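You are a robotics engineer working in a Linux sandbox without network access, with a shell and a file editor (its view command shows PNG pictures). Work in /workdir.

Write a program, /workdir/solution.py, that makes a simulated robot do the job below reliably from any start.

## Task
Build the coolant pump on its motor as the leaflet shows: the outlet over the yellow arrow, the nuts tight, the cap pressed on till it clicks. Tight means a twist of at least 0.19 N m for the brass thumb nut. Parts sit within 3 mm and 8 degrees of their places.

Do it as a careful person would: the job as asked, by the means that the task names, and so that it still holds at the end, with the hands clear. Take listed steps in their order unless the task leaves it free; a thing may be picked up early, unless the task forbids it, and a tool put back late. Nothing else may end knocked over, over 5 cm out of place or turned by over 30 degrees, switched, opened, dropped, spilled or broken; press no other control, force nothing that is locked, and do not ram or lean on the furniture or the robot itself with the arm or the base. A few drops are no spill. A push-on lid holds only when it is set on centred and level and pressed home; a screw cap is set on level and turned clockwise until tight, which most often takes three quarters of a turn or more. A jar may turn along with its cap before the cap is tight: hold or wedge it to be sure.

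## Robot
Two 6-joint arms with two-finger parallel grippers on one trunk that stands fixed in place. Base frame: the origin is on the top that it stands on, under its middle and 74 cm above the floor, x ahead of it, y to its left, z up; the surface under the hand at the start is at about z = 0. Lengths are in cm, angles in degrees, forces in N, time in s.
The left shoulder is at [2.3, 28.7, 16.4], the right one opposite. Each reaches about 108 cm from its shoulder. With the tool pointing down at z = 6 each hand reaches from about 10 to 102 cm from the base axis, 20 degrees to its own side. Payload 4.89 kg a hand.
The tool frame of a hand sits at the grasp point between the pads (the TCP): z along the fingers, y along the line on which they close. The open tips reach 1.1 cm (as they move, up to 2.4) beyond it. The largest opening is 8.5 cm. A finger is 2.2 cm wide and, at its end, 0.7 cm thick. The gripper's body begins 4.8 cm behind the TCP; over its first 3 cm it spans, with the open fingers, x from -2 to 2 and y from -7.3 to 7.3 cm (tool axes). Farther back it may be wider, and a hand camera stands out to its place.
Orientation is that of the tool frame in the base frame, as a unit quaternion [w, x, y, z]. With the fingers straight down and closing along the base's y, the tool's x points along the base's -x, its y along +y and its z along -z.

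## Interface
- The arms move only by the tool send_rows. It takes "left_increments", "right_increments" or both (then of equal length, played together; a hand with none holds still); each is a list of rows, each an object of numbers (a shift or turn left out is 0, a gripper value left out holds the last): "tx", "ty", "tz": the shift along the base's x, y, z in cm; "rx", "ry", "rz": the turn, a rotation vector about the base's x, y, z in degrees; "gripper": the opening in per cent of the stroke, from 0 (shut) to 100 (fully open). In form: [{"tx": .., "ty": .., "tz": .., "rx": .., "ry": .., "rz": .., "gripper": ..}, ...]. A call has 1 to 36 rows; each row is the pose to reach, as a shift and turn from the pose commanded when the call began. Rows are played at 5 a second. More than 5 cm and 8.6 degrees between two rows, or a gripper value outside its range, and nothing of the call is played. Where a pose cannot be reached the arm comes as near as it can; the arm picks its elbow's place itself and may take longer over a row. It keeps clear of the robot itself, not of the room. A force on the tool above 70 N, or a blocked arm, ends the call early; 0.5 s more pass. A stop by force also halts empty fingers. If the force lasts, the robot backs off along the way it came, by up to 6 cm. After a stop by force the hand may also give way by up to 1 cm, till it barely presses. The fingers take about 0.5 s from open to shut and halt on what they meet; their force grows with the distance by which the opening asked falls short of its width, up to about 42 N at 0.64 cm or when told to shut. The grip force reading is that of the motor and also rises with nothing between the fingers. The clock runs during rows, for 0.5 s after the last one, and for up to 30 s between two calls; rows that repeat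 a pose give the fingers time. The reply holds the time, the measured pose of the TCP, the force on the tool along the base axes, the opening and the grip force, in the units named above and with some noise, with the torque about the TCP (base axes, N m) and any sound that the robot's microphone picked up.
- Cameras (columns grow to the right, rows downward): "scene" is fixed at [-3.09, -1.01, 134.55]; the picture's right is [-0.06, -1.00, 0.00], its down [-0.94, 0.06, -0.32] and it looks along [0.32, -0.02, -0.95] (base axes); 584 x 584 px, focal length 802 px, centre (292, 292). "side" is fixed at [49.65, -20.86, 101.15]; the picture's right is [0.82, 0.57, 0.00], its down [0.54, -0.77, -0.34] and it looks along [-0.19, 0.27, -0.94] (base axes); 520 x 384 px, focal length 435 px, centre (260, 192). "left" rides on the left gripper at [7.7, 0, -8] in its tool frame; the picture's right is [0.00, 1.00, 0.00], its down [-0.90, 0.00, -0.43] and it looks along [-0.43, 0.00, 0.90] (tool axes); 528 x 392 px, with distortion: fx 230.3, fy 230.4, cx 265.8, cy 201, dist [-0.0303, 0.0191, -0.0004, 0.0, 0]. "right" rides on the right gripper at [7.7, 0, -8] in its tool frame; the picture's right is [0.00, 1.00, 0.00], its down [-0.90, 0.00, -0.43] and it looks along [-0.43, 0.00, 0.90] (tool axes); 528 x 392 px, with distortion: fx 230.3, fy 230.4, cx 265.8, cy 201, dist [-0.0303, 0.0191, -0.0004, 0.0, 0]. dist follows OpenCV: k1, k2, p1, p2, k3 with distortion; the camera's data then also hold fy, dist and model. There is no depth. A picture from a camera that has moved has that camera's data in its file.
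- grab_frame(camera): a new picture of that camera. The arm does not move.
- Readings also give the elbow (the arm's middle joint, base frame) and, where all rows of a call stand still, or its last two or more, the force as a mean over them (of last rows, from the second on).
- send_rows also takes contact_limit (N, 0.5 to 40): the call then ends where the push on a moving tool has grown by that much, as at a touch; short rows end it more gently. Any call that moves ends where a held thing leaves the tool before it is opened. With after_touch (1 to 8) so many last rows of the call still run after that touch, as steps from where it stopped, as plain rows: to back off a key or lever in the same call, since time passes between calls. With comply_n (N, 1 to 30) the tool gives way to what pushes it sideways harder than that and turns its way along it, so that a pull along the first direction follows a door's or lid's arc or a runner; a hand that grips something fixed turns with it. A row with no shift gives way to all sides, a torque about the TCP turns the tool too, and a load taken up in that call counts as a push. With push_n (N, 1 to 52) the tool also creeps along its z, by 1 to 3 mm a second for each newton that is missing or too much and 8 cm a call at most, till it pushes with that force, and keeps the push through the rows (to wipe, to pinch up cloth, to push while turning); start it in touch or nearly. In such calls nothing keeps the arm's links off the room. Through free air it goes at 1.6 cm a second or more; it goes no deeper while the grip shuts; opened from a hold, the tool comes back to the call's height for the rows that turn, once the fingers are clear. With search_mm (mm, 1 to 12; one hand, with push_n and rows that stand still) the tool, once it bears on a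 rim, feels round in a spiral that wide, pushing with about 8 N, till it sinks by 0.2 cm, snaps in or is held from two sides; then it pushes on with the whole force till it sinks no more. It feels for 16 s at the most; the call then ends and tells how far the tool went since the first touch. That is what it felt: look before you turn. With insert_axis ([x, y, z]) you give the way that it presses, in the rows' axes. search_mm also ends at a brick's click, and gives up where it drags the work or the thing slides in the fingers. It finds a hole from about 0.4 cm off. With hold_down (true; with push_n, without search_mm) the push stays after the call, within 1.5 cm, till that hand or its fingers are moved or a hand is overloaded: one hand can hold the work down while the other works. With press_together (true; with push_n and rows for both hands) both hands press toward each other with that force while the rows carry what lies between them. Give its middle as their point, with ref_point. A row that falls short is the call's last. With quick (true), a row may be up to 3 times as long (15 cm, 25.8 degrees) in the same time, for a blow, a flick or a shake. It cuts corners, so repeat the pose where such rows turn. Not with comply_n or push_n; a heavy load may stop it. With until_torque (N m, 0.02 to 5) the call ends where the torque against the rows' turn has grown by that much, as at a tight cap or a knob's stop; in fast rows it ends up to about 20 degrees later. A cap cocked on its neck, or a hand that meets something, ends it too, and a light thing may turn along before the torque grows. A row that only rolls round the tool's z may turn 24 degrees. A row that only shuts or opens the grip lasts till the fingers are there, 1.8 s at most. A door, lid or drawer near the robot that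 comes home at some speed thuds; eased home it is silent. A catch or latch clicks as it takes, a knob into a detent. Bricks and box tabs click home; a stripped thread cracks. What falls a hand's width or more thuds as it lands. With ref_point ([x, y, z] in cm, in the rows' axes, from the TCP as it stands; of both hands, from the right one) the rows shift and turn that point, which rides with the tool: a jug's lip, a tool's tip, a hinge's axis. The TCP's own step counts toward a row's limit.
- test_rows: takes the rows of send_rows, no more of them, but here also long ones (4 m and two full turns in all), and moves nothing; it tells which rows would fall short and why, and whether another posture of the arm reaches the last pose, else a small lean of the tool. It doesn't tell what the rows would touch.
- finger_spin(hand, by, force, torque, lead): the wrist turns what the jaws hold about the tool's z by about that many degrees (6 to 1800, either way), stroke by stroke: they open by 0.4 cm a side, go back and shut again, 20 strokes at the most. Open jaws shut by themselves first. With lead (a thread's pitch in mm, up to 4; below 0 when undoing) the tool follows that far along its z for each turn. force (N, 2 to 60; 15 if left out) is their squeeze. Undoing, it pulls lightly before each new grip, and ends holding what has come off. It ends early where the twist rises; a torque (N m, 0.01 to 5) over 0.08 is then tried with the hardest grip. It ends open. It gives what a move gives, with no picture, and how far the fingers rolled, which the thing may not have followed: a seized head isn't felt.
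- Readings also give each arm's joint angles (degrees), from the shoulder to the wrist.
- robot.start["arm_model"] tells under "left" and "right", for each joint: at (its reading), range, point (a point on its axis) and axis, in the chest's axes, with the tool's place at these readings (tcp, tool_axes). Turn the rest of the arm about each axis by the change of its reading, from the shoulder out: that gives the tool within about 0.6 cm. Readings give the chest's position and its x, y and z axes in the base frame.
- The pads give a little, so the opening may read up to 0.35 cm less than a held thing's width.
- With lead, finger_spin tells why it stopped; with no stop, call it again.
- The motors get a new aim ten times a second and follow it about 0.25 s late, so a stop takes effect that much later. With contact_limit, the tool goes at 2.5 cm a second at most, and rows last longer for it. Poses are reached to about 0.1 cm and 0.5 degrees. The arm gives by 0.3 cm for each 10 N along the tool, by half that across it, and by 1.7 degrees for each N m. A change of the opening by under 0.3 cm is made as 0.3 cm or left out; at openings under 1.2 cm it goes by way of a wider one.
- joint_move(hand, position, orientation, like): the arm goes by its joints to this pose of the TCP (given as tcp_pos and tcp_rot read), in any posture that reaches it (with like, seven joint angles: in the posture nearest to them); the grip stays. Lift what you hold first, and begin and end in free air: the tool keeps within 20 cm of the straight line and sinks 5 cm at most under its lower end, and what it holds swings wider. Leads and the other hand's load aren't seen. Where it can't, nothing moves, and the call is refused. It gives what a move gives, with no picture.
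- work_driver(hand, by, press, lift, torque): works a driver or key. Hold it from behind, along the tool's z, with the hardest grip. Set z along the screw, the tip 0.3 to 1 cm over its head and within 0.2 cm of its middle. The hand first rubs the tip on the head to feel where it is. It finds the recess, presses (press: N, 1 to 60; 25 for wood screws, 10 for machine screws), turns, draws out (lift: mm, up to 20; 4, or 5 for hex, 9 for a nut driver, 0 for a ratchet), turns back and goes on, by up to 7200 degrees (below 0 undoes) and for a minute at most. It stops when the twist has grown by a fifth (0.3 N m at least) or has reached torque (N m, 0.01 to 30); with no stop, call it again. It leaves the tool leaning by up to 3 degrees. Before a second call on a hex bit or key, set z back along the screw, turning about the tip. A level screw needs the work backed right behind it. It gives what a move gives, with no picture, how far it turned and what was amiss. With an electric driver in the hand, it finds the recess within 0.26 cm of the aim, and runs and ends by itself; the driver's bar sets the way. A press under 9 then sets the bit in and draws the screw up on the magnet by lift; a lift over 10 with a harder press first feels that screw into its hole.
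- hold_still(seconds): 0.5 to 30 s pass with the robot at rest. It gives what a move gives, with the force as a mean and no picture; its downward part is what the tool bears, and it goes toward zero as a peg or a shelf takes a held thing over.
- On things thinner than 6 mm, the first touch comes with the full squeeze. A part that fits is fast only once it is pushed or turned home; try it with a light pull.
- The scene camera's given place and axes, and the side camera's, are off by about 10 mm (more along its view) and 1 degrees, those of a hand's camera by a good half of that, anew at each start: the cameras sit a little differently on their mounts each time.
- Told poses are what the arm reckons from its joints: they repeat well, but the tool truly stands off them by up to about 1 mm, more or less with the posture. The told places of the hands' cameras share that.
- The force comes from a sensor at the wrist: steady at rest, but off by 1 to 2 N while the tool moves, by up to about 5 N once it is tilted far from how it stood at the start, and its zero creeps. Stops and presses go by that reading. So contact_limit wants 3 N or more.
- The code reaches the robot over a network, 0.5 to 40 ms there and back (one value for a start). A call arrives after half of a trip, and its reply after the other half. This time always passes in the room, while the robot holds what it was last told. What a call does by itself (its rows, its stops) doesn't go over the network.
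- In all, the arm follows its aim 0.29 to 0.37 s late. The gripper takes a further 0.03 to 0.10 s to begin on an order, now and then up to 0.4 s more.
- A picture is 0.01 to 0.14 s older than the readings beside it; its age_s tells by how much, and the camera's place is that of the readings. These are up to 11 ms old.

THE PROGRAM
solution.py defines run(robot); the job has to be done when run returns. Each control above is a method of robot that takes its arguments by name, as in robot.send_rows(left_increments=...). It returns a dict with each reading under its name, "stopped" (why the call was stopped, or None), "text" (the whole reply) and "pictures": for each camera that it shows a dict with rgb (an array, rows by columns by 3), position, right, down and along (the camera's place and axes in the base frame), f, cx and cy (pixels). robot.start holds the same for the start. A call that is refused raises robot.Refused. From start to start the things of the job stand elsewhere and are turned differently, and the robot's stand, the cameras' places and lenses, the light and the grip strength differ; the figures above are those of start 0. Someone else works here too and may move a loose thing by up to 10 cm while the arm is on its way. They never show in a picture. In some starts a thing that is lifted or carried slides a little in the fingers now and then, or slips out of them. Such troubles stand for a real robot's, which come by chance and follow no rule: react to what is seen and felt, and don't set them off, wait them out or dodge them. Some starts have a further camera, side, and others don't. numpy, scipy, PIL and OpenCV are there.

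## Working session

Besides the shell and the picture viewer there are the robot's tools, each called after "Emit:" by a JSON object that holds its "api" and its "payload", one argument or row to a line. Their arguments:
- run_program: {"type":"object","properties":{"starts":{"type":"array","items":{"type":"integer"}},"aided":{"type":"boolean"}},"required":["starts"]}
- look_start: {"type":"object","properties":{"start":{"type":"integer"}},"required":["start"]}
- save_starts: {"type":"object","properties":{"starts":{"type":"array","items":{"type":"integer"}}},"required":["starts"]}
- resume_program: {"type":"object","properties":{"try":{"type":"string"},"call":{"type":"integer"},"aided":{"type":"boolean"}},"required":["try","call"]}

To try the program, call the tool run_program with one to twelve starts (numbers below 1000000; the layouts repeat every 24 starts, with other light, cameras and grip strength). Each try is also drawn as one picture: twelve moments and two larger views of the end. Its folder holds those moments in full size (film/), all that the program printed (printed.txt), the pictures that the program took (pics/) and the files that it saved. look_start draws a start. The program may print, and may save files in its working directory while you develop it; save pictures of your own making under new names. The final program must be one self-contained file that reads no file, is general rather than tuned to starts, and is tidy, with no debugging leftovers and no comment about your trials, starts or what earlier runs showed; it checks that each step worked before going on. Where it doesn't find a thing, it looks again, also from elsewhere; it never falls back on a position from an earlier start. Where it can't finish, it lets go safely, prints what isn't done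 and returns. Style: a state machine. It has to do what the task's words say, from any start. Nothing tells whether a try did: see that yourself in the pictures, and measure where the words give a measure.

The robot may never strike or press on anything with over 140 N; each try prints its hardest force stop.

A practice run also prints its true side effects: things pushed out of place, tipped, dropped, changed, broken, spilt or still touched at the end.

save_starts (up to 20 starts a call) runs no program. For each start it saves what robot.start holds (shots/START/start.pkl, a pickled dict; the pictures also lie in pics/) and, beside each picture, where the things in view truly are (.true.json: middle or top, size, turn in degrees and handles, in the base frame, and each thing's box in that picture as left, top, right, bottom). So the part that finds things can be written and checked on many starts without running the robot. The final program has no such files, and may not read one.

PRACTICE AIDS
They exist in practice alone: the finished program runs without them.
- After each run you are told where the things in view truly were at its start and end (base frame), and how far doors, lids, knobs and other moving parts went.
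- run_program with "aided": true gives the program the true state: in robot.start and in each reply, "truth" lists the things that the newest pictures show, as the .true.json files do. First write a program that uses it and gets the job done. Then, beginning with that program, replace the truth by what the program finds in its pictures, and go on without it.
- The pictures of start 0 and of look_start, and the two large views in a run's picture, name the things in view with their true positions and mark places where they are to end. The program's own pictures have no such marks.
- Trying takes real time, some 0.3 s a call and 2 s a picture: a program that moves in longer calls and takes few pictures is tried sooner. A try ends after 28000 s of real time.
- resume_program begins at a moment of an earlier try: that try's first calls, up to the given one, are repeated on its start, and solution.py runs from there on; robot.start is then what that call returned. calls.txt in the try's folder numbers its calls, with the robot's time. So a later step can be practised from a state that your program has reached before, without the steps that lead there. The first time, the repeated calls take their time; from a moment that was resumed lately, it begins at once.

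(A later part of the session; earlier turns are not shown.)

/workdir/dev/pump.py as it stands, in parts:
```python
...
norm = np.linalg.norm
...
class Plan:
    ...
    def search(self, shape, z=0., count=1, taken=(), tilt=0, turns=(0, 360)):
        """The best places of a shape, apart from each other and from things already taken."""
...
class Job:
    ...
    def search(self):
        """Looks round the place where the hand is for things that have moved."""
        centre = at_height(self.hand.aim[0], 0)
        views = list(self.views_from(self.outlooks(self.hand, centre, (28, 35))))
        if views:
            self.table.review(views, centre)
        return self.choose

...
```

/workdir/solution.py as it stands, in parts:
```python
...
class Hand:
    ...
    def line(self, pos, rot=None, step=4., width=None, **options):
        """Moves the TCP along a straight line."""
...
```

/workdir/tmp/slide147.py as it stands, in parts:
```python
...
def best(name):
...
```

```bash
cd /workdir; cat > tmp/cmp147.py <<'EOF'
import cv2,numpy as np
names=['437_left','441_left','445_left','562_left','579_left','600_left','637_left','642_left','645_left']
T=[]
for n in names:
    im=cv2.imread(f'runs/047_start147/pics/{n}.png')[150:310,190:370]
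    im=(255*(im/255.)**0.6).astype(np.uint8)
    im=cv2.resize(im,None,fx=3,fy=3,interpolation=cv2.INTER_CUBIC)
    for y in range(0,480,60): cv2.line(im,(0,y),(12,y),(0,255,255),1)
    cv2.line(im,(0,360),(540,360),(0,255,255),1)
    cv2.putText(im,n,(14,18),cv2.FONT_HERSHEY_SIMPLEX,.6,(0,0,255),2); T.append(im)
cv2.imwrite('tmp/cmp.png',np.vstack([np.hstack(T[i:i+3]) for i in (0,3,6)]))
EOF
python3 tmp/cmp147.py; grep -n "^FRONT\|^REAR\|^NUT\|^CAP\|^STRAINER\|^SPINDLE\|^RING\|^IMPELLER\|^SEAL" -A4 solution.py | head -70; sed -n 516,548p solution.py
```

```text
842:REAR = Shape([tube(1.46, 2.9, 3, 3.52, 'light'), tube(2.21, 2.4, 3.52, 4.1),
843-              tube(1.46, 1.71, 0, 3), tube(0.5, 0.78, 0.3, 0.92), tube(0, 1.71, 0, 0.3)],
844-             rests=(68, 180))
845:SPINDLE = Shape([tube(0, 0.4, 0, 5.6, 'light')], rests=(90,), contrast=8)
846:RING = Shape([tube(0.46, 0.92, 0, 0.5, 'dark')], lone=True, rests=(90,), contrast=10)
847:IMPELLER = Shape([tube(0.44, 2.1, 2.05, 2.19, 'green'), tube(0.44, 0.8, 2.19, 3),
848-                  tube(0.44, 1.32, 0, 2.05)], lone=True, rests=(69, 148, 180))
849:SEAL = Shape([tube(2.44, 2.83, 0.14, 0.26, 'red')], lone=True)
850:FRONT_BODY = 2.6
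851:FRONT = Shape([tube(0.7, 2.86, 0, FRONT_BODY, 'dark'), tube(0.76, 1.07, FRONT_BODY, 4.6, 'dark')]
852-              + [tube(0.34, 0.766, 0, FRONT_BODY, 'dark', stud) for stud in STUDS],
853-              [slab(bar(3.5, 4.8, 0.81), 0.6, 1.5, 'yellow'), slab(bar(4.8, 6.3, 0.7), 0.6, 1.5)])
854:NUT = Shape([tube(0.3, 1.2, 0.5, 1.5, 'brass'), tube(0.3, 0.7, 0, 0.5, 'brass')], lone=True,
855-            rests=(45, 90, 180))
856:STRAINER = Shape([tube(0.6, 1.03, 1.28, 2.1, 'brass'), tube(0, 0.62, 0, 2.1)], lone=True,
857-                 rests=(72, 90, 180))
858:CAP = Shape([tube(0, 1.38, 0.04, 1.75, 'orange'), tube(1.12, 1.45, 0, 0.08)], lone=True,
859-            rests=(86, 180))
860-BOARD = Shape([tube(0.4, 0.9, 0.45, 2.1, at=(-4, 0)), tube(0.75, 1.1, 0.45, 1.2, at=(-8.3, 0))],
861-              [slab(bar(-11, 11, 4), 0, 0.45, 'blue')])
862-BOARD_TOP, RAIL_TOP = 0.6, 1.4
def picture_axes(picture):
    axes = np.array([picture['right'], picture['down'], picture['along']], float).T
    return Rotation.from_matrix(axes).as_matrix()


class Mount:
    """Where a camera sits on its hand: as told, plus an error that is found from pictures."""

    def __init__(self, picture, tcp, rot):
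        self.place = (np.array(picture['position']) - tcp) @ rot
        self.axes = rot.T @ picture_axes(picture)
        self.error = np.zeros(6)
        self.tint = np.zeros(3)


def finger_solids(width):
    """What the fingers hide, in the tool frame."""
    tip, half = finger_reach(width), width / 2
    solids = []
    for side in (-1, 1):
        pad = corners((-1.2, 1.2), (half - 0.05, half + 1.1), (tip - 4, tip + 0.08))
        joint = corners((-1.5, 1.5), (half - 0.2, half + 2.4), (tip - 4.2,))
        link = corners((-2, 2), (half - 0.7, half + 4.4), (tip - 4.6, tip - 6.5))
        root = corners((-2, 2), (0.5, 7.4), (-8,))
        solids += [Solid(points * [1, side, 1])
                   for points in (pad, np.vstack([pad[2::4] - 0.3 * UP, joint]),
                                  np.vstack([link, root]))]
    return solids


class View:
    """A picture of a hand camera, with the pose of the hand that took it."""
```

View /workdir/tmp/cmp.png

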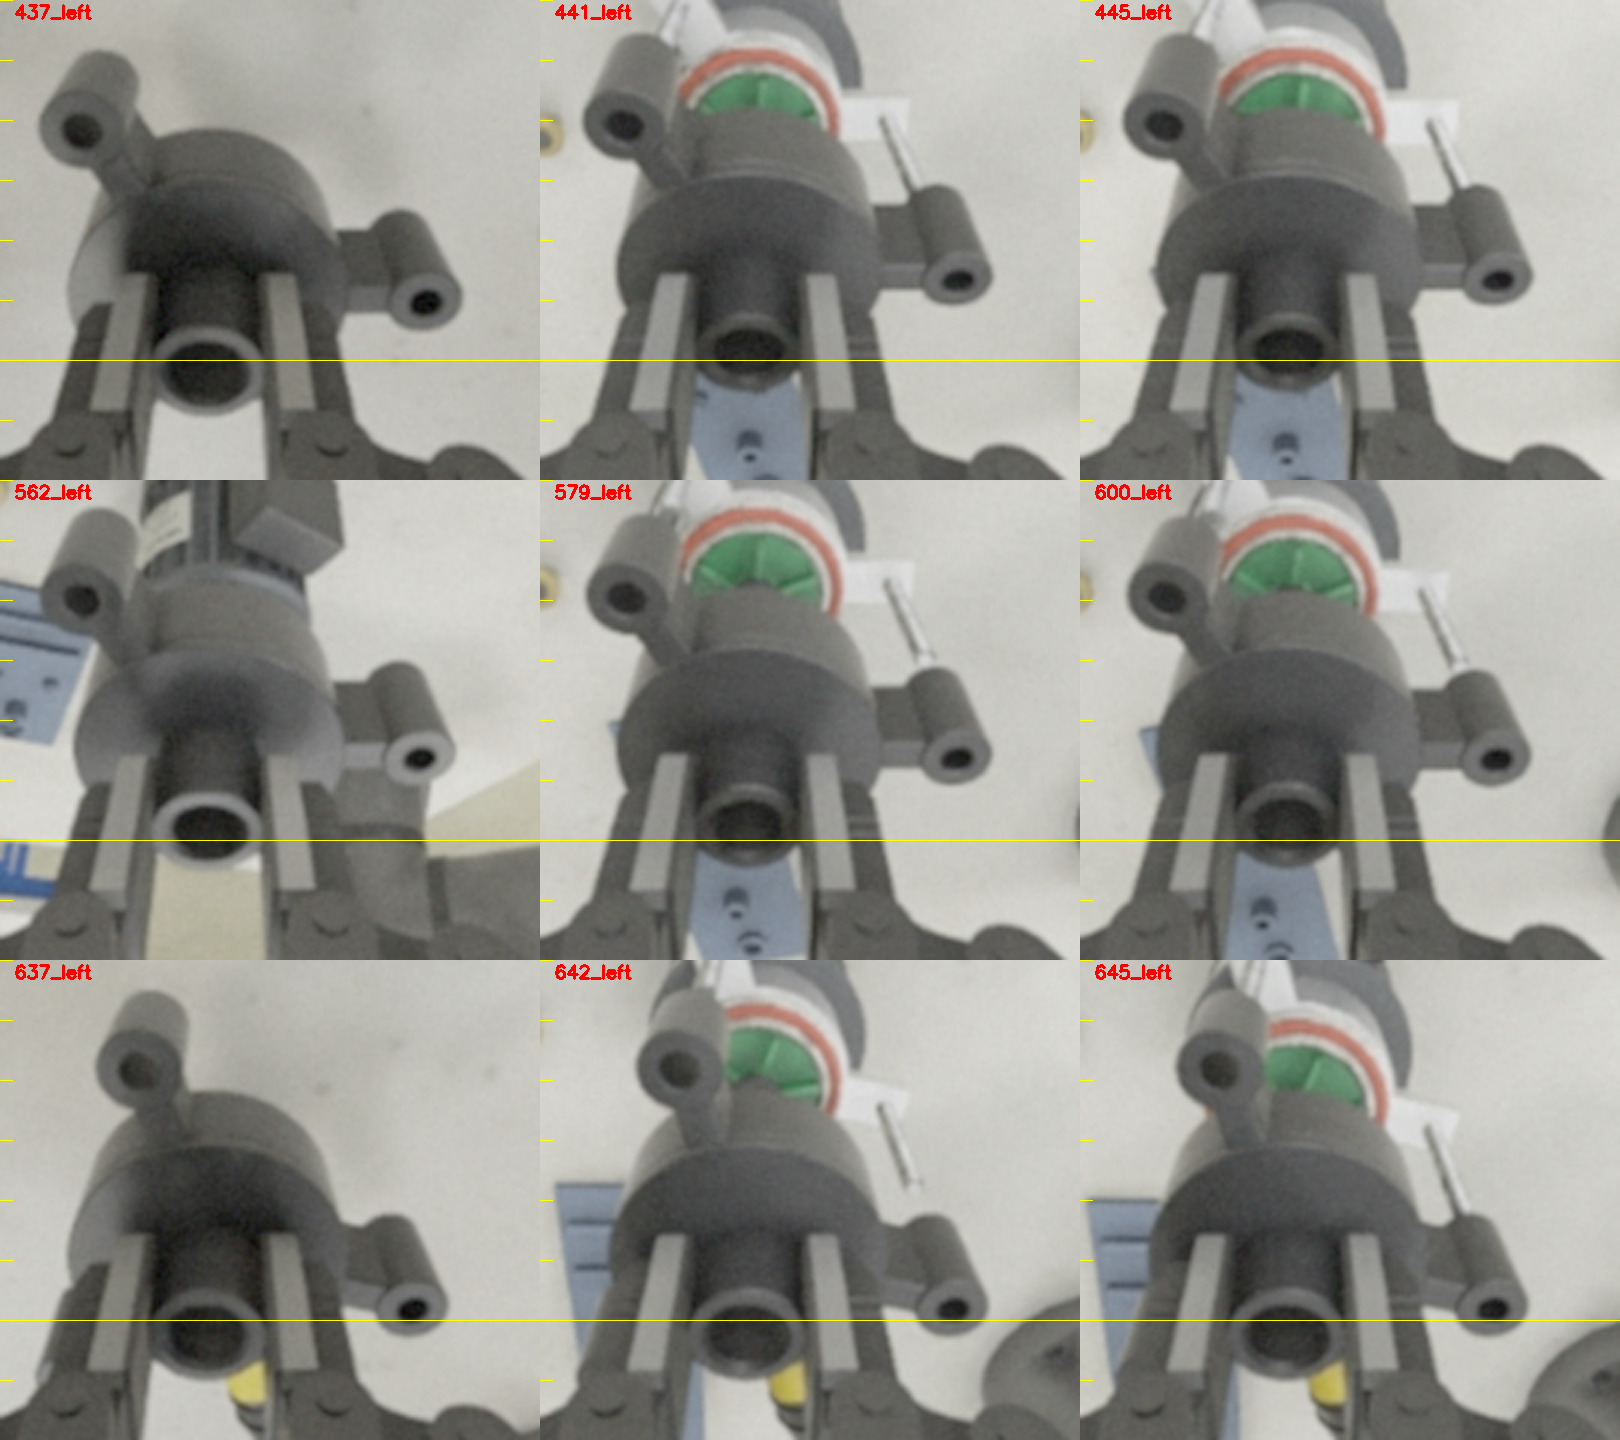

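```bash
cd /workdir; cat runs/047_start147/pics/441_left.json; echo; ls runs | awk -F_ '{print $1}' | uniq -c | tr '\n' ' '; echo; cat dev/devrun.py; cat dev/wrapper.py; cat dev/build.sh; ls src dev; du -sh runs
```

```text
{"position": [28.14, 8.66, 33.06], "right": [-0.9777, 0.21, 0.0051], "down": [0.1922, 0.8844, 0.4255], "along": [0.0849, 0.4169, -0.905], "f": 230.3, "cx": 265.8, "cy": 201.0, "fy": 230.4, "dist": [-0.0303, 0.0191, -0.0004, 0.0, 0], "model": "radial", "age_s": 0.035}
      1 003       1 004       1 005       1 006       1 007       1 008       1 009       1 010       1 011       1 012       1 013       1 014       1 015       1 016       1 017       1 018       1 019       1 020       1 021       4 022      12 023       3 024       4 025       3 026      12 027       1 028       8 029       8 030       8 031       8 032       2 033       8 034       8 035       8 036       8 037       8 038       2 039       4 041       8 042       1 043       8 044       3 046       8 047 
"""Development wrapper: logs, checkpoints, resume."""
import sys,pickle,time,io,traceback,os,glob
import numpy as np
import pump as P
np.set_printoptions(suppress=True,precision=2,linewidth=200)
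SH={k:v for k,v in vars(P).items() if isinstance(v,P.Shape)}
SN={id(v):k for k,v in SH.items()}
TN=dict(MOTOR='pump motor',REAR='white rear casing',SPINDLE='ceramic spindle',RING='carbon thrust ring',IMPELLER='green impeller',SEAL='red casing seal',FRONT='black front casing',STRAINER='brass inlet strainer',NUT='brass thumb nut',CAP='orange inlet cap',BOARD='pump parts board')
class Pk(pickle.Pickler):
    def persistent_id(s,o):
        if isinstance(o,P.Shape) and id(o) in SN: return SN[id(o)]
        if isinstance(o,Spy): return 'robot'
        if isinstance(o,P.View): return 'view'
class Un(pickle.Unpickler):
    robot=None
    def persistent_load(s,k): return s.robot if k=='robot' else None if k=='view' else SH[k]
def f(x):
    if isinstance(x,(float,np.floating)): return f'{x:.2f}'
    if isinstance(x,(list,tuple)): return '['+' '.join(map(f,x))+']'
    if isinstance(x,np.ndarray): return f(x.tolist())
    return str(x)
class Spy:
    def __init__(s,robot):
        s.r=robot; s.start=robot.start; s.Refused=robot.Refused; s.n=0; s.t=0; s.truth=robot.start.get('truth'); s.out=open('log.txt','w',buffering=1); s.t0=time.time()
    def log(s,*a): print(f'{s.n:4d} {s.t:6.1f}',*map(f,a),file=s.out)
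    def __getattr__(s,name):
        def call(**k):
            try: r=getattr(s.r,name)(**k)
            finally: s.n+=1
            s.t=r.get('time_s',s.t)
            if r.get('pictures') and r.get('truth'): s.truth=r['truth']
            if name not in('grab_frame','test_rows'):
                h='left' if 'left_increments' in k or k.get('hand')=='left' else 'right' if name!='hold_still' else getattr(s,'last','left'); s.last=h
                rows=k.get(h+'_increments',[]); o={a:b for a,b in k.items() if 'increments' not in a}
                extra=[l for l in r['text'].splitlines() if any(w in l.lower() for w in('sound','heard','click','thud','crack','micro','short'))]
                s.log('   >',h[0],len(rows),{a:round(b,2) for a,b in rows[-1].items() if abs(b)>.005} if rows else name,o or '',r[h+'_tcp_pos'],'F',r[h+'_ft_force'],'Tz',r[h+'_ft_torque'][2],'w',r[h+'_gripper_width'],'g',r[h+'_grasp_force'],(r['stopped'] or '')[:60],*extra)
                if 'left the' in (r['stopped'] or ''): s.log('TEXT',r['text'].replace('\n',' | '))
            elif name=='test_rows' and 'fall short' in r['text']: s.log('   test',r['text'][:200].replace('\n',' '))
            return r
        return call
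    def true(s,shape,pos):
        n=TN.get(SN.get(id(shape),'MOTOR')); T=s.truth['things'] if isinstance(s.truth,dict) else s.truth
        c=[t for t in T or [] if t['name']==n]
        if not c: return ''
        t=min(c,key=lambda t:np.linalg.norm(np.array(t['centre'])-pos)); p=np.array(t['centre'],float); y=t['yaw']
        if n=='pump motor': p-=P.turn('z',y)@[-.65,.55,0]; y+=30
        if 'front' in n: p-=P.turn('z',y)@[.54,1.11,0]; y+=30
        return f"true {p[0]:.2f} {p[1]:.2f} z{t['foot_top_z']} yaw {y:.0f} tilt {t['tilt']}"
def setup(robot):
    spy=Spy(robot); rec=[]
    fit0,search0,look0=P.fit,P.Plan.search,P.Hand.look
    def fit(things,views,*a,**k):
        before=[t.pos.copy() for t in things]; q=fit0(things,views,*a,**k)
        for t,b,x in zip(things,before,q): spy.log('  fit',SN.get(id(t.shape),'PUMP'),f'{len(views)}v q',x,t.pos,'moved',t.pos-b,'yaw',t.yaw,'tilt',t.tilt,spy.true(t.shape,t.pos))
        if k.get('mount_freedom') is not None: spy.log('  mounts',*[m.error for m in dict.fromkeys(v.mount for v in views)])
        return q
    def search(self,shape,*a,**k):
        r=search0(self,shape,*a,**k); spy.log('  search',SN.get(id(shape),'PUMP'),*[f'{s:.2f}@{t.middle[0]:.1f},{t.middle[1]:.1f}/{t.tilt:.0f}' for s,t in r]); return r
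    def look(self):
        v=look0(self); spy.log('  look',self.name)
        d=dict(vars(v)); d.pop('smooth'); d.pop('logs'); d.pop('fingers'); d['mount']=dict(vars(v.mount)); d['truth']=spy.truth
        os.makedirs('views',exist_ok=True); pickle.dump(d,open(f'views/{spy.n:04d}.pkl','wb')); return v
    cm0=P.colour_match
    def cm(t,*a,**k):
        r=cm0(t,*a,**k); spy.log('  colour',SN.get(id(t.shape),'PUMP'),r); return r
    P.colour_match=cm
    id0=P.Table.identify
    def identify(self,part,views):
        g=part.thing.middle; log=spy.log; shares=[]
        def quiet(*a):
            if a[0]=='  fit': shares.append(f'{a[9]:.0f}:{a[3]:.2f}' if 0 else f'{a[10]:.0f}:{a[3]:.2f}')
        spy.log=quiet
        try: r=id0(self,part,views)
        finally: del spy.log
        t=r and part.thing; spy.log('IDENT',part.name,len(views),'v',*( [t.middle,'low',t.hull()[:,2].min(),'tilt',t.tilt] if t else ['none',g]),'|',spy.true(part.shape,g),'|',*shares); return r
    P.Table.identify=identify
    ff0=P.Table.find_fallen
    def ff(self,plan,part):
        spy.log=lambda *a:None
        try: r=ff0(self,plan,part)
        finally: del spy.log
        spy.log('FALLEN',part.name,self.dbg); return r
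    P.Table.find_fallen=ff
    P.fit,P.Plan.search,P.Hand.look=fit,search,look
    P.Job.note=lambda self,*a:spy.log('  note',*a)
    def wrap(name):
        m=getattr(P.Job,name)
        def g(self):
            spy.log('STATE',name,self.part.name if self.part else '',self.hand.name,f'real {time.time()-spy.t0:.0f}')
            os.makedirs('ck',exist_ok=True); Pk(open(f'ck/{spy.n:04d}_{name}.pkl','wb')).dump({k:(v.__name__ if callable(v) else v) for k,v in vars(self).items()})
            if STOP and STOP(self,name): raise SystemExit
            try: return m(self)
            except P.Setback as e: spy.log('SETBACK',e,'|',spy.true(self.part.shape,self.hand.pose[0]) if self.part else ''); raise
        g.__name__=name; setattr(P.Job,name,g)
    for name in STATES:
        if hasattr(P.Job,name): wrap(name)
    return spy
STATES='survey choose pick place check run_down tighten press_cap search finish give_up recover set_down set_out examine'.split()
STOP=None
def run(robot,resume=None,body=None):
    spy=setup(robot)
    try:
        if resume:
            fn,=glob.glob(f'/workdir/runs/{resume}*.pkl'); u=Un(open(fn,'rb')); u.robot=spy
            job=P.Job.__new__(P.Job); vars(job).update(u.load()); spy.n=int(os.path.basename(fn)[:4])
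            if body: body(job,spy)
            else: job.first=getattr(job,os.path.basename(fn)[5:-4]); job.run()
        elif body: body(P.Job(spy),spy)
        else: P.Job(spy).run()
    except SystemExit: pass
    except Exception:
        spy.log(traceback.format_exc()); print(traceback.format_exc().splitlines()[-1])
    spy.log('END',f'real {time.time()-spy.t0:.0f}')
import sys; sys.path.insert(0,'/workdir/dev')
import devrun
def run(robot): devrun.run(robot)
#!/bin/sh
cat /workdir/src/[a-z]_*.py > /workdir/dev/pump.py
grep -v '# DEV$' /workdir/dev/pump.py > /workdir/dev/final.py
dev:
__pycache__
build.sh
devrun.py
ed.py
exp1.py
exp2.py
final.py
geo.py
kin.py
layouts.py
offline.py
pump.py
replay.py
shape.py
wrapper.py
xlib.py
ylib.py
zlib_.py

src:
a_geometry.py
b_motion.py
c_pictures.py
d_shapes.py
e_finding.py
f_table.py
g_job.py
14G	runs
```

```bash
cd /workdir; sed -n 548,643p solution.py; sed -n 876,945p solution.py; sed -n 1376,1420p solution.py
```

```text
    def __init__(self, picture, mount, tcp, width, arms):
        self.rgb = np.ascontiguousarray(picture['rgb'])
        self.smooth = cv2.GaussianBlur(self.rgb.astype(np.float32), (0, 0), 0.55)
        self.logs = np.log(self.smooth + 4)
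        self.mount, self.tcp, self.width, self.arms = mount, tcp, width, arms
        self.rot = picture_axes(picture) @ mount.axes.T
        self.focal = np.array([picture['f'], picture.get('fy', picture['f'])])
        self.centre = np.array([picture['cx'], picture['cy']]) - 0.5
        self.dist = np.array(picture.get('dist', np.zeros(5)), float)
        self.size = np.array(self.rgb.shape[1::-1])
        self.fingers = finger_solids(width)

    @property
    def eye(self):
        return self.tcp + self.rot @ (self.mount.place + self.mount.error[:3])

    @property
    def axes(self):
        return self.rot @ self.mount.axes @ spin(self.mount.error[3:])

    def project(self, points):
        local = (points - self.eye) @ self.axes
        flat = np.clip(local[..., :2] / np.maximum(local[..., 2:], 1e-3), -3, 3)
        k1, k2, p1, p2, k3 = self.dist
        r2 = (flat ** 2).sum(-1, keepdims=True)
        gain = 1 + r2 * (k1 + r2 * (k2 + r2 * k3)) + 2 * (flat @ [p2, p1])[..., None]
        return (flat * gain + r2 * [p2, p1]) * self.focal + self.centre

    def bearings(self, pixels):
        """Unit rays of pixels in the camera's own frame."""
        flat = ((np.asarray(pixels, float) - self.centre) / self.focal).reshape(-1, 1, 2)
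        flat = cv2.undistortPoints(flat, np.eye(3), self.dist).reshape(-1, 2)
        rays = np.c_[flat, np.ones(len(flat))]
        return rays / norm(rays, axis=1, keepdims=True)

    def on_plane(self, pixels, z):
        rays = self.bearings(pixels) @ self.axes.T
        return self.eye + rays * (z - self.eye[2]) / np.minimum(rays[:, 2:], -0.05)

    def inside(self, pixels):
        return np.all((pixels > 3) & (pixels < self.size - 4), -1)

    def sees(self, points, screens):
        """Which points are in the picture and hidden neither by the robot nor by a screen."""
        eye = self.eye
        seen = self.inside(self.project(points))
        for screen in [*screens, *POST]:
            seen &= ~screen.hides(points, eye)
        for finger in self.fingers:
            seen &= ~finger.hides((points - self.tcp) @ self.rot, (eye - self.tcp) @ self.rot)
        rays, (centres, radii) = (points - eye)[:, None], self.arms
        share = np.clip((rays * (centres - eye)).sum(-1) / (rays ** 2).sum(-1), 0, 1)
        return seen & (norm(eye + share[..., None] * rays - centres, axis=-1) > radii).all(1)

    def table_logs(self):
        """Colour of the table: of the brighter half of what the robot leaves free."""
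        logs = self.logs[~self.robot_mask][::7]
        low, high = np.percentile(logs[:, 1], [55, 92])
        return np.median(logs[(logs[:, 1] >= low) & (logs[:, 1] <= high)], 0)

    @cached_property
    def tones(self):
        """Per pixel: redness, yellowness and brightness, as logarithms against the table's."""
        logs = self.logs - np.float32(self.mount.tint + self.table_logs()[1])
        return logs @ np.float32([[1, 0, 0], [-1, 1, 1], [0, -1, 0]])

    def share(self, colour):
        """Per pixel, from 0 to 1: how well it fits one of the COLOURS."""
        low, high = np.float32(COLOURS[colour]).T
        depth = np.minimum(self.tones - low, high - self.tones) / np.float32([0.07, 0.09, 0.2])
        return np.clip(depth + 0.5, 0, 1).prod(-1)

    @cached_property
    def robot_mask(self):
        """The pixels that show the fingers, the arms or the post."""
        mask = np.zeros(self.rgb.shape[:2], np.uint8)
        outlines = [self.tcp + solid.points @ self.rot.T for solid in self.fingers]
        shell = Solid.BEVELS / norm(Solid.BEVELS, axis=1, keepdims=True)
        outlines += [centre + 1.1 * radius * shell for centre, radius in zip(*self.arms)]
        for points in outlines + [solid.points for solid in POST]:
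            self.paint(mask, points)
        return cv2.dilate(mask, np.ones((5, 5), np.uint8)) > 0

    def paint(self, mask, points):
        """Marks the pixels that the convex hull of some points covers."""
        depth = (points - self.eye) @ self.axes[:, 2] - 2
        front, back = depth > 0, depth <= 0
        if front.any():
            share = (depth[front, None] / (depth[front, None] - depth[back]))[..., None]
            cuts = points[front, None] + share * (points[back] - points[front, None])
            local = (np.vstack([points[front], cuts.reshape(-1, 3)]) - self.eye) @ self.axes
            pixels = local[:, :2] / local[:, 2:] * self.focal + self.centre
            cv2.fillConvexPoly(mask, cv2.convexHull(pixels.round().astype(np.int32)), 1)


class Thing:
    """A shape at a pose."""
    shape: Shape
    pos: np.ndarray
    rot: np.ndarray = field(default_factory=lambda: np.eye(3))

    @property
    def yaw(self):
        return heading(self.rot[:, 0])

    @property
    def tilt(self):
        return slant(self.rot)

    @property
    def middle(self):
        return self.point(self.shape.height / 2 * UP)

    @property
    def waist(self):
        """The middle of its main tube."""
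        return self.point(np.mean(self.shape.tubes[0][3:5]) * UP)

    def turned(self, yaw):
        """The same thing, turned about the vertical through its waist."""
        rot = turn('z', yaw)
        return Thing(self.shape, self.waist + rot @ (self.pos - self.waist), rot @ self.rot)

    def lies_like(self, other):
        lever = max(self.shape.radius, self.shape.height / 2)
        return max(norm(self.middle - other.middle), lever * norm((self.rot - other.rot)[:, 2])) < 0.33

    def point(self, local):
        return self.pos + local @ self.rot.T

    def local(self, point):
        return (point - self.pos) @ self.rot

    def hides(self, points, eye):
        return self.shape.hides(self.local(points), self.local(eye))

    def hull(self):
        return self.point(np.vstack(self.shape.hulls))

    def seen_from(self, pos, rot):
        """The same thing, in the frame of a tool at this pose."""
        return Thing(self.shape, (self.pos - pos) @ rot, rot.T @ self.rot)

    def carried(self, pos, rot):
        """Where a thing that is given in the tool's frame is, with the tool at this pose."""
        return Thing(self.shape, pos + rot @ self.pos, rot @ self.rot)

    def tool_for(self, pos, rot):
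        """The pose of the tool that brings a thing, given in the tool's frame, to this pose."""
        return pos - rot @ self.rot.T @ self.pos, rot @ self.rot.T


def resting(shape, tilt):
    """A shape that rests on the floor at a tilt, with its middle over the origin."""
    thing = Thing(shape, 0 * UP, turn('y', tilt))
    if tilt:
        thing.pos = -at_height(thing.middle, thing.hull()[:, 2].min())
    return thing


# ---------------------------------------------------------------- finding and measuring

class Pattern:
    """The edges and colours of a shape that rests at some tilt, as they show from above."""

    def measure(self, thing, view, span=0., screens=()):
        """Finds a thing where it was taken to be, or within a span of that, in a close view."""
        screens, best = self.things(but=thing) + list(screens), replace(thing)
        share = confirm(best, view, screens, windows=WIDE)
        if share < 0.48 and span and thing.tilt < 20:
            span += thing.shape.radius
            plan = Plan([view], thing.pos[:2] - span, thing.pos[:2] + span, 0.15)
            turns = thing.yaw - 40, thing.yaw + 41
            for _, found in plan.search(thing.shape, thing.pos[2], turns=turns):
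                found_share = confirm(found, view, screens, windows=WIDE)
                if found_share > 1.3 * share:
                    share, best = found_share, found
        if not share:
            return False
        thing.pos, thing.rot = best.pos, best.rot
        self.update()
        return True


# ---------------------------------------------------------------- the job

def corner_drop(rot):
    """How much lower the corner of a finger tip is than its middle."""
    return 1.1 * abs(rot[2, 0])


def over_floor(pos, rot, width, floor):
    """A tool pose, raised as far as is needed to keep the finger tips off a floor."""
    lowest = floor + 0.1 + corner_drop(rot) - finger_reach(width) * rot[2, 2]
    return at_height(pos, max(pos[2], lowest)), rot


def in_hand(thing, pose):
    """A thing in the frame of the tool that grips it; a round one shares the tool's y."""
    held = thing.seen_from(*pose)
    if thing.shape.round:
        held.rot = held.rot @ turn('z', heading(held.rot[1]) - 90)
    return held


def repeats(tried, hand, pos, rot):
    """How many of the grips that were tried are much like this one."""
    return sum(who is hand and norm(where - pos) < 3 and norm(between(how, rot)) < 30
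               for who, where, how in tried)
```

```bash
cd /workdir; ls runs/042_start128 | head; grep -n "STATE place" -A14 runs/042_start128/log.txt | head -40 | cut -c1-220; for d in runs/0{29,30,31,32,34,35,36,37,38,41,42}*; do [ -d $d/views ] && echo -n "$(basename $d) "; done
```

```text
calls.txt
film
film.png
pics
printed.txt
solution.py
029_start1 029_start10 029_start13 029_start14 029_start15 029_start16 029_start21 029_start4 030_start12 030_start17 030_start19 030_start2 030_start22 030_start5 030_start7 030_start9 031_start0 031_start11 031_start18 031_start20 031_start23 031_start3 031_start6 031_start8 032_start36 032_start41 032_start42 032_start43 032_start44 032_start45 032_start46 032_start47 034_start48 034_start49 034_start50 034_start51 034_start52 034_start53 034_start54 034_start55 035_start56 035_start57 035_start58 035_start59 035_start61 035_start62 035_start63 035_start64 036_start73 036_start81 036_start85 036_start86 036_start90 036_start92 036_start93 036_start95 037_start74 037_start75 037_start76 037_start77 037_start81 037_start92 037_start93 037_start95 041_start16 041_start17 041_start6 041_start7 grep: runs/042_start128/log.txt: No such file or directory
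```

```bash
cd /workdir; grep -n "STATE place" -A14 runs/037_start74/log.txt | head -20 | cut -c1-220; cat > tmp/scan_slide.py <<'EOF'
import glob,re,numpy as np,collections
rows=[]
for f in sorted(glob.glob('/workdir/runs/0[234]*/log.txt')):
    run=f.split('/')[-2]
    if int(run[:3])<29: continue
    state=None; seq=[]; 
    def flush():
        if seq: rows.append((run,part,list(seq)))
    for l in open(f):
        w=l.split()
        if len(w)>3 and w[2]=='STATE':
            if state=='place': flush()
            state=w[3]; part=' '.join(w[4:-3]); seq=[]
        elif state=='place' and len(w)>3 and w[2]=='fit' and w[3]!='PUMP' and w[3]!='MOTOR':
            m=re.search(r'q ([\d.]+) \[(.*?)\] moved \[(.*?)\] yaw (\S+) tilt (\S+)(.*)',l)
            e=(int(w[0]),float(m[1]),m[3],m[5],m[6])
            if seq and seq[-1][0]==e[0]:
                if e[1]>seq[-1][1]: seq[-1]=e
            else: seq.append(e)
        elif state=='place' and len(w)>3 and w[2]=='SETBACK': seq.append((int(w[0]),-1,l[20:90].strip(),'',''))
by=collections.defaultdict(list)
for run,part,seq in rows:
    for k,e in enumerate(seq):
        if e[1]>=0: by[part.rstrip(' 123')].append(e[1])
for p,q in by.items(): print(p,len(q),np.percentile(q,[1,5,25,50,75]).round(2))
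for run,part,seq in rows:
    med=np.median(by[part.rstrip(' 123')]) if by[part.rstrip(' 123')] else 0
    mv=max([np.linalg.norm(np.array(e[2].split(),float)) for e in seq if e[1]>=0] or [0])
    if any(0<=e[1]<0.55*med for e in seq) or mv>0.15 or any(e[1]<0 and 'left the' not in e[2] for e in seq): print(run,part,*[f'|{e[0]} q{e[1]} [{e[2]}] t{e[3]}' for e in seq])
EOF
python3 tmp/scan_slide.py | cut -c1-260
```

```text
95:  73   90.0 STATE place rear casing right real 161
96-  74   90.0   look right
97-  74   90.0   fit REAR 1v q 0.44 [23.03 39.46 4.94] moved [-0.05 -0.01 0.00] yaw -179.93 tilt 0.58 true 23.10 39.50 z[4.9, 9.0] yaw 3 tilt 0
98-  76   93.3    > r 12 {'tx': -4.01, 'ty': -31.28, 'tz': 15.05, 'rx': 0.15, 'ry': -0.72, 'rz': 10.77}  [19.09 8.13 25.01] F [-0.10 0.20 0.70] Tz 0.01 w 5.80 g 38.30 
99-  77   93.3   look right
100-  77   93.3   fit PUMP 1v q 0.61 [19.09 8.16 0.00] moved [0.01 -0.00 0.00] yaw 11.06 tilt 0.00 true 19.14 8.17 z[0.0, 17.8] yaw 11 tilt 0
101-  77   93.3   fit REAR 1v q 0.45 [19.13 8.12 19.95] moved [0.03 -0.02 0.01] yaw -169.06 tilt 0.61 true 19.10 8.20 z[19.9, 24.1] yaw 14 tilt 1
102-  78   94.2    > r 1 {'tx': 0.02, 'rx': 0.2, 'ry': 0.47, 'rz': 0.31}  [19.09 8.16 25.13] F [0.10 0.10 0.20] Tz 0.02 w 5.80 g 38.10 
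103-  79   97.6    > r 14 {'tz': -6.71} {'contact_limit': 6} [19.11 8.21 18.40] F [0.30 -0.10 0.90] Tz 0.03 w 5.80 g 38.20 
104-  80   97.6   look right
105-  80   97.6   fit PUMP 1v q 0.54 [19.08 8.16 0.00] moved [-0.01 -0.00 0.00] yaw 10.94 tilt 0.00 true 19.14 8.17 z[0.0, 17.8] yaw 11 tilt 0
106-  80   97.6   colour PUMP 0.96
107-  80   97.6   fit REAR 1v q 0.48 [19.12 8.19 13.35] moved [0.02 -0.00 0.01] yaw -169.05 tilt 0.24 true 19.10 8.20 z[13.3, 17.4] yaw 14 tilt 0
108-  81   98.6    > r 1 {'tx': -0.01, 'ty': -0.01, 'rx': 0.15, 'ry': 0.12, 'rz': -0.12}  [19.11 8.21 18.37] F [0.30 -0.50 0.60] Tz 0.03 w 5.80 g 37.80 
109-  82   99.4    > r 1 {'tz': -0.41} {'contact_limit': 6} [19.08 8.17 17.95] F [0.10 -0.50 0.70] Tz 0.02 w 5.80 g 37.40 
--
133:  95  115.7 STATE place spindle right real 205
134-  96  115.7   look right
135-  96  115.7   fit SPINDLE 1v q 0.88 [32.95 30.41 5.58] moved [-0.10 -0.02 -0.00] yaw -165.76 tilt 0.63 true 33.00 30.50 z[5.6, 11.2] yaw -91 tilt 0
136-  98  118.6    > r 11 {'tx': -13.96, 'ty': -22.29, 'tz': 14.41, 'rx': 0.13, 'ry': -0.98, 'rz': -3.33}  [19.09 8.17 26.85] F [0.40 -0.60 1.00] Tz 0.02 w 0.77 g 37.80 
rear casing 162 [0.29 0.34 0.38 0.41 0.45]
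spindle 164 [0.21 0.44 0.67 0.75 0.83]
lower thrust ring 161 [0.22 0.29 0.37 0.45 0.51]
impeller 158 [0.3  0.41 0.47 0.51 0.54]
upper thrust ring 156 [0.25 0.31 0.38 0.47 0.53]
seal 156 [0.29 0.65 0.75 0.79 0.83]
front casing 168 [0.36 0.38 0.51 0.55 0.6 ]
thumb nut 462 [0.56 0.66 0.77 0.82 0.87]
strainer 142 [0.5  0.64 0.71 0.75 0.78]
cap 144 [0.48 0.53 0.63 0.69 0.76]
029_start21 seal |193 q0.84 [0.02 -0.16 0.00] t0.56 |196 q0.82 [0.00 0.00 0.00] t0.49 |199 q0.78 [-0.00 -0.01 0.00] t0.25
029_start4 lower thrust ring |119 q0.34 [-0.01 0.02 -0.00] t0.06 |123 q0.22 [0.02 -0.03 -0.00] t0.27 |126 q0.44 [0.03 -0.02 -0.00] t0.30
029_start4 impeller |163 q0.36 [0.15 0.01 -0.01] t0.85 |166 q0.37 [0.01 0.01 -0.01] t0.45 |169 q0.41 [-0.01 0.00 -0.01] t0.29
032_start46 lower thrust ring |124 q0.19 [0.03 0.08 -0.00] t0.16 |124 q-1 [the lower thrust ring is not in the fingers | true 39.60 15.50 z[6.4,] t
034_start52 spindle |96 q0.75 [-0.07 0.05 -0.00] t0.64 |100 q0.33 [-0.04 -0.02 -0.00] t0.14 |103 q0.78 [0.07 0.04 -0.00] t0.59
034_start52 thumb nut 2 |432 q0.46 [0.02 0.04 0.00] t0.30 |435 q0.34 [-0.06 -0.02 -0.00] t0.10 |438 q0.36 [-0.04 -0.06 -0.00] t0.41
034_start53 rear casing |74 q0.4 [-0.13 0.09 0.01] t2.21 |77 q0.34 [0.02 -0.00 0.01] t0.44 |80 q0.4 [-0.02 0.02 0.00] t0.56
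034_start55 seal |201 q0.78 [-0.13 0.11 0.01] t0.87 |204 q0.78 [0.00 -0.00 0.01] t0.11 |207 q0.73 [0.00 -0.00 0.00] t0.25
035_start56 spindle |96 q0.83 [0.01 -0.08 0.00] t0.61 |99 q0.4 [-0.03 0.06 0.00] t0.30 |102 q0.72 [0.01 -0.07 0.00] t0.15
035_start57 upper thrust ring |190 q0.24 [0.06 -0.04 -0.00] t0.18 |194 q0.52 [-0.02 -0.03 -0.00] t0.06 |197 q0.56 [-0.01 0.00 -0.00] t0.08
035_start59 lower thrust ring |121 q0.3 [0.04 -0.02 -0.00] t0.19 |124 q0.35 [-0.03 -0.01 -0.00] t0.32 |127 q0.21 [0.01 0.05 -0.00] t0.31
035_start59 seal |189 q0.74 [-0.01 0.19 0.02] t1.14 |192 q0.81 [0.01 0.00 0.01] t0.70 |195 q0.79 [-0.01 -0.01 0.01] t0.27
035_start64 front casing |251 q0.63 [-0.03 0.01 0.02] t0.69 |254 q0.58 [-0.01 -0.01 0.02] t0.85 |257 q0.37 [0.01 -0.03 0.01] t0.16 |341 q-1 [the front casing does not go in | true 26.48 -8.97 z[18.5, 23.2] yaw 7] t
035_start64 front casing |356 q0.36 [0.03 0.02 0.00] t30.21 |359 q0.42 [-0.02 -0.02 0.01] t0.73 |362 q0.37 [0.00 -0.00 0.01] t0.28 |448 q-1 [the front casing does not go in | true 26.42 -8.96 z[18.5, 23.1] yaw 7] t
035_start64 front casing |464 q0.37 [0.04 0.03 0.01] t29.78 |467 q0.39 [-0.03 -0.02 0.01] t0.55 |470 q0.38 [0.01 -0.02 0.01] t0.19 |550 q-1 [the front casing does not go in | true 26.44 -8.95 z[18.5, 23.1] yaw 7] t
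036_start81 impeller |171 q0.68 [-0.02 -0.03 -0.01] t0.34 |175 q0.18 [-0.06 -0.01 0.00] t0.13 |178 q0.22 [-0.03 -0.02 0.00] t0.11
036_start81 thumb nut 3 |390 q0.89 [-0.01 -0.00 -0.00] t0.37 |393 q0.67 [-0.02 0.20 -0.01] t0.36 |396 q0.68 [-0.01 0.00 -0.00] t0.61
036_start95 spindle |100 q0.69 [-0.05 0.04 -0.00] t0.80 |103 q0.19 [-0.02 -0.02 -0.00] t0.37 |103 q-1 [the spindle is not in the fingers | true 11.90 -14.70 z[20.0, 25.6] ya] t
036_start95 spindle |119 q0.4 [-0.05 -0.03 -0.00] t0.79 |123 q0.16 [0.01 0.02 -0.00] t0.23 |123 q-1 [the spindle is not in the fingers | true 11.80 -14.60 z[19.9, 25.6] ya] t
036_start95 spindle |139 q0.22 [0.01 0.01 -0.00] t0.85 |139 q-1 [the spindle is not in the fingers | true 11.90 -14.60 z[21.1, 26.7] ya] t
037_start76 upper thrust ring |186 q0.25 [-0.02 -0.02 -0.00] t0.12 |189 q0.53 [0.05 -0.11 -0.00] t0.24 |192 q0.57 [0.01 0.00 -0.00] t0.21
037_start92 front casing |228 q0.48 [-0.05 -0.01 0.02] t0.84 |228 q-1 [the left hand cannot reach [29. 15. 25.] | true 8.36 15.99 z[5.0, 9.6]] t
037_start92 front casing |244 q0.44 [-0.01 0.02 0.02] t0.72 |244 q-1 [the left hand cannot reach [29. 15. 25.] | true 8.36 15.90 z[22.8, 27.] t
037_start92 front casing |261 q0.54 [0.01 -0.02 0.02] t0.51 |261 q-1 [the left hand cannot reach [29. 15. 25.] | true 8.40 15.84 z[22.8, 27.] t
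037_start92 cap |791 q0.48 [-0.09 0.13 0.01] t0.79 |794 q0.55 [0.06 0.09 0.00] t0.95 |797 q0.65 [0.00 0.00 0.00] t1.01
037_start93 seal |234 q0.75 [-0.01 -0.02 0.01] t0.77 |237 q0.72 [0.07 0.16 -0.01] t0.77 |240 q0.74 [-0.01 -0.01 -0.00] t0.89
037_start95 upper thrust ring |170 q0.35 [-0.10 -0.00 -0.00] t0.24 |173 q0.34 [-0.09 0.06 0.00] t0.05 |176 q0.24 [-0.06 -0.10 -0.00] t0.11
041_start16 seal |262 q0.26 [-0.05 0.08 0.00] t0.16 |265 q0.3 [0.01 0.04 0.00] t0.31 |268 q0.31 [-0.01 0.01 0.00] t0.28
041_start7 seal |292 q0.31 [0.03 0.04 -0.00] t0.13 |295 q0.28 [0.02 0.03 0.00] t0.02 |298 q0.32 [0.04 0.07 0.00] t0.06
```

```bash
cd /workdir; cat > tmp/scan_slide2.py <<'EOF'
import glob,re,numpy as np,collections
n=collections.Counter()
for f in sorted(glob.glob('/workdir/runs/0[234]*/log.txt')):
    run=f.split('/')[-2]
    if int(run[:3])<27: continue
    state=None; best={}
    for l in open(f):
        w=l.split()
        if len(w)>3 and w[2]=='STATE': state=w[3]; part=' '.join(w[4:-3])
        elif state=='place' and len(w)>3 and w[2]=='fit' and w[3] not in('PUMP','MOTOR'):
            m=re.search(r'q ([\d.]+) \[(.*?)\] moved \[(.*?)\] yaw (\S+) tilt (\S+) true (\S+) (\S+) z\[(.*?), (.*?)\] yaw (\S+) tilt (\S+)',l)
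            if not m: continue
            p=np.array(m[2].split(),float); t=np.array([m[6],m[7],m[8]],float)
            k=int(w[0])
            if k not in best or float(m[1])>best[k][1]: best[k]=(part,float(m[1]),p-t,float(m[5]),float(m[11]))
    n['runs']+=bool(best); n['fits']+=len(best)
    for k,(part,q,d,ft,tt) in best.items():
        if abs(d[2])>0.17 or np.hypot(*d[:2])>0.2: print(run,k,part,q,d.round(2),'tilt',ft,tt)
print(n)
EOF
python3 tmp/scan_slide2.py | cut -c1-200 | head -70
```

```text
027_start11 174 upper thrust ring 0.47 [-0.08  0.28  0.06] tilt 0.1 0.0
027_start11 177 upper thrust ring 0.38 [ 0.1   0.28 -0.11] tilt 0.23 0.0
027_start3 174 impeller 0.36 [ 0.01 -0.16  0.25] tilt 0.56 0.0
027_start3 177 impeller 0.35 [-0.11 -0.09  0.28] tilt 0.3 0.0
027_start3 180 impeller 0.34 [-0.06 -0.14  0.31] tilt 0.41 0.0
027_start5 70 rear casing 0.42 [-0.17  0.16  0.01] tilt 1.29 0.0
027_start5 173 upper thrust ring 0.59 [-0.15  0.14 -0.04] tilt 0.14 0.0
027_start6 74 rear casing 0.39 [ 0.15 -0.2  -0.05] tilt 1.27 0.0
027_start6 339 thumb nut 2 0.88 [-0.2   0.01  0.03] tilt 0.05 0.0
027_start7 121 lower thrust ring 0.52 [-0.17 -0.2  -0.04] tilt 0.09 0.0
027_start7 124 lower thrust ring 0.34 [-0.24 -0.08 -0.03] tilt 0.25 0.0
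027_start7 127 lower thrust ring 0.44 [-0.21 -0.11 -0.06] tilt 0.21 0.0
027_start7 174 upper thrust ring 0.31 [-0.22 -0.11 -0.02] tilt 0.13 0.0
027_start7 177 upper thrust ring 0.44 [-0.26 -0.08 -0.02] tilt 0.25 0.0
029_start10 171 upper thrust ring 0.56 [-0.16  0.14 -0.02] tilt 0.34 0.0
029_start10 174 upper thrust ring 0.55 [-0.16  0.16  0.02] tilt 0.29 0.0
029_start10 229 front casing 0.56 [-0.07 -0.14  0.17] tilt 0.46 1.0
029_start13 100 spindle 0.7 [-0.21  0.03  0.03] tilt 0.55 0.0
029_start13 103 spindle 0.69 [-0.22  0.01  0.03] tilt 0.61 0.0
029_start13 122 lower thrust ring 0.52 [-0.21 -0.11  0.03] tilt 0.03 0.0
029_start13 129 lower thrust ring 0.52 [-0.07  0.19 -0.01] tilt 0.15 0.0
029_start15 74 rear casing 0.36 [-0.15  0.17  0.07] tilt 1.32 0.0
029_start15 101 spindle 0.76 [-0.22  0.04  0.01] tilt 0.62 0.0
029_start16 252 front casing 0.35 [-0.1  -0.13  0.4 ] tilt 1.45 2.0
029_start16 255 front casing 0.62 [-0.04 -0.03  0.18] tilt 0.55 1.0
029_start16 334 thumb nut 2 0.87 [0.02 0.13 0.2 ] tilt 0.35 0.0
029_start16 337 thumb nut 2 0.87 [-0.03  0.08  0.2 ] tilt 0.53 0.0
029_start4 163 impeller 0.36 [ 0.16 -0.07  0.26] tilt 0.85 1.0
029_start4 166 impeller 0.37 [0.11 0.03 0.23] tilt 0.45 1.0
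029_start4 169 impeller 0.41 [0.1  0.05 0.29] tilt 0.29 1.0
029_start4 242 front casing 0.51 [-0.04  0.    0.17] tilt 0.4 1.0
032_start36 96 spindle 0.66 [-0.23  0.05 -0.01] tilt 0.28 1.0
032_start45 231 front casing 0.53 [-0.07  0.09  0.19] tilt 0.2 1.0
032_start47 123 lower thrust ring 0.41 [ 0.07  0.2  -0.03] tilt 0.18 0.0
032_start47 126 lower thrust ring 0.48 [ 0.2   0.   -0.03] tilt 0.22 0.0
032_start47 224 front casing 0.52 [ 0.07 -0.03  0.17] tilt 0.45 1.0
032_start47 545 strainer 0.68 [-0.01 -0.2  -0.03] tilt 0.25 0.0
034_start52 435 thumb nut 2 0.34 [ 0.02 -0.03  0.2 ] tilt 0.1 8.0
034_start53 74 rear casing 0.4 [-0.15  0.19 -0.02] tilt 2.21 0.0
034_start54 243 front casing 0.53 [ 0.02 -0.08  0.23] tilt 0.53 1.0
034_start54 246 front casing 0.56 [ 0.06 -0.07  0.22] tilt 0.72 1.0
035_start56 149 impeller 0.51 [0.05 0.   0.2 ] tilt 0.31 1.0
035_start56 223 front casing 0.61 [-0.02  0.05  0.19] tilt 0.22 1.0
035_start58 121 lower thrust ring 0.49 [-0.2  -0.01  0.  ] tilt 0.06 0.0
035_start58 125 lower thrust ring 0.41 [-0.12  0.16  0.04] tilt 0.25 1.0
035_start58 128 lower thrust ring 0.45 [-0.17  0.17  0.03] tilt 0.29 1.0
035_start58 169 upper thrust ring 0.4 [-0.18  0.09 -0.02] tilt 0.11 1.0
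035_start58 172 upper thrust ring 0.41 [-0.15  0.15  0.  ] tilt 0.36 1.0
035_start58 175 upper thrust ring 0.47 [-0.15  0.15  0.05] tilt 0.26 1.0
035_start58 218 front casing 0.46 [ 0.08 -0.14  0.46] tilt 2.07 3.0
035_start61 203 upper thrust ring 0.47 [-0.15  0.14  0.04] tilt 0.06 1.0
035_start61 252 front casing 0.63 [-0.16  0.13  0.09] tilt 0.2 0.0
035_start62 169 upper thrust ring 0.35 [ 0.12  0.16 -0.08] tilt 0.08 0.0
035_start62 172 upper thrust ring 0.32 [ 0.11  0.18 -0.04] tilt 0.08 0.0
035_start62 242 front casing 0.36 [0.09 0.01 0.2 ] tilt 0.44 2.0
035_start62 245 front casing 0.37 [0.13 0.02 0.21] tilt 0.15 2.0
035_start63 301 thumb nut 1 0.79 [0.   0.05 0.18] tilt 0.76 1.0
035_start64 356 front casing 0.36 [-0.85 -0.57  4.03] tilt 30.21 30.0
035_start64 464 front casing 0.37 [-0.38 -0.97  4.05] tilt 29.78 30.0
036_start73 73 rear casing 0.4 [-0.22  0.02 -0.01] tilt 0.51 0.0
036_start73 98 spindle 0.87 [-0.13  0.17 -0.03] tilt 0.91 0.0
036_start73 124 lower thrust ring 0.5 [ 0.16  0.22 -0.07] tilt 0.12 0.0
036_start73 127 lower thrust ring 0.52 [ 0.12  0.23 -0.07] tilt 0.21 0.0
036_start73 172 upper thrust ring 0.52 [-0.18  0.11 -0.02] tilt 0.18 0.0
036_start73 175 upper thrust ring 0.53 [-0.22  0.11 -0.02] tilt 0.15 0.0
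036_start73 194 seal 0.81 [-0.11  0.18  0.  ] tilt 0.79 1.0
036_start81 175 impeller 0.18 [-0.16  0.33  0.36] tilt 0.13 5.0
036_start81 178 impeller 0.22 [-0.18  0.27  0.34] tilt 0.11 5.0
036_start81 393 thumb nut 3 0.67 [-0.02  0.2   0.2 ] tilt 0.36 0.0
036_start81 396 thumb nut 3 0.68 [-0.09  0.18  0.2 ] tilt 0.61 0.0
```

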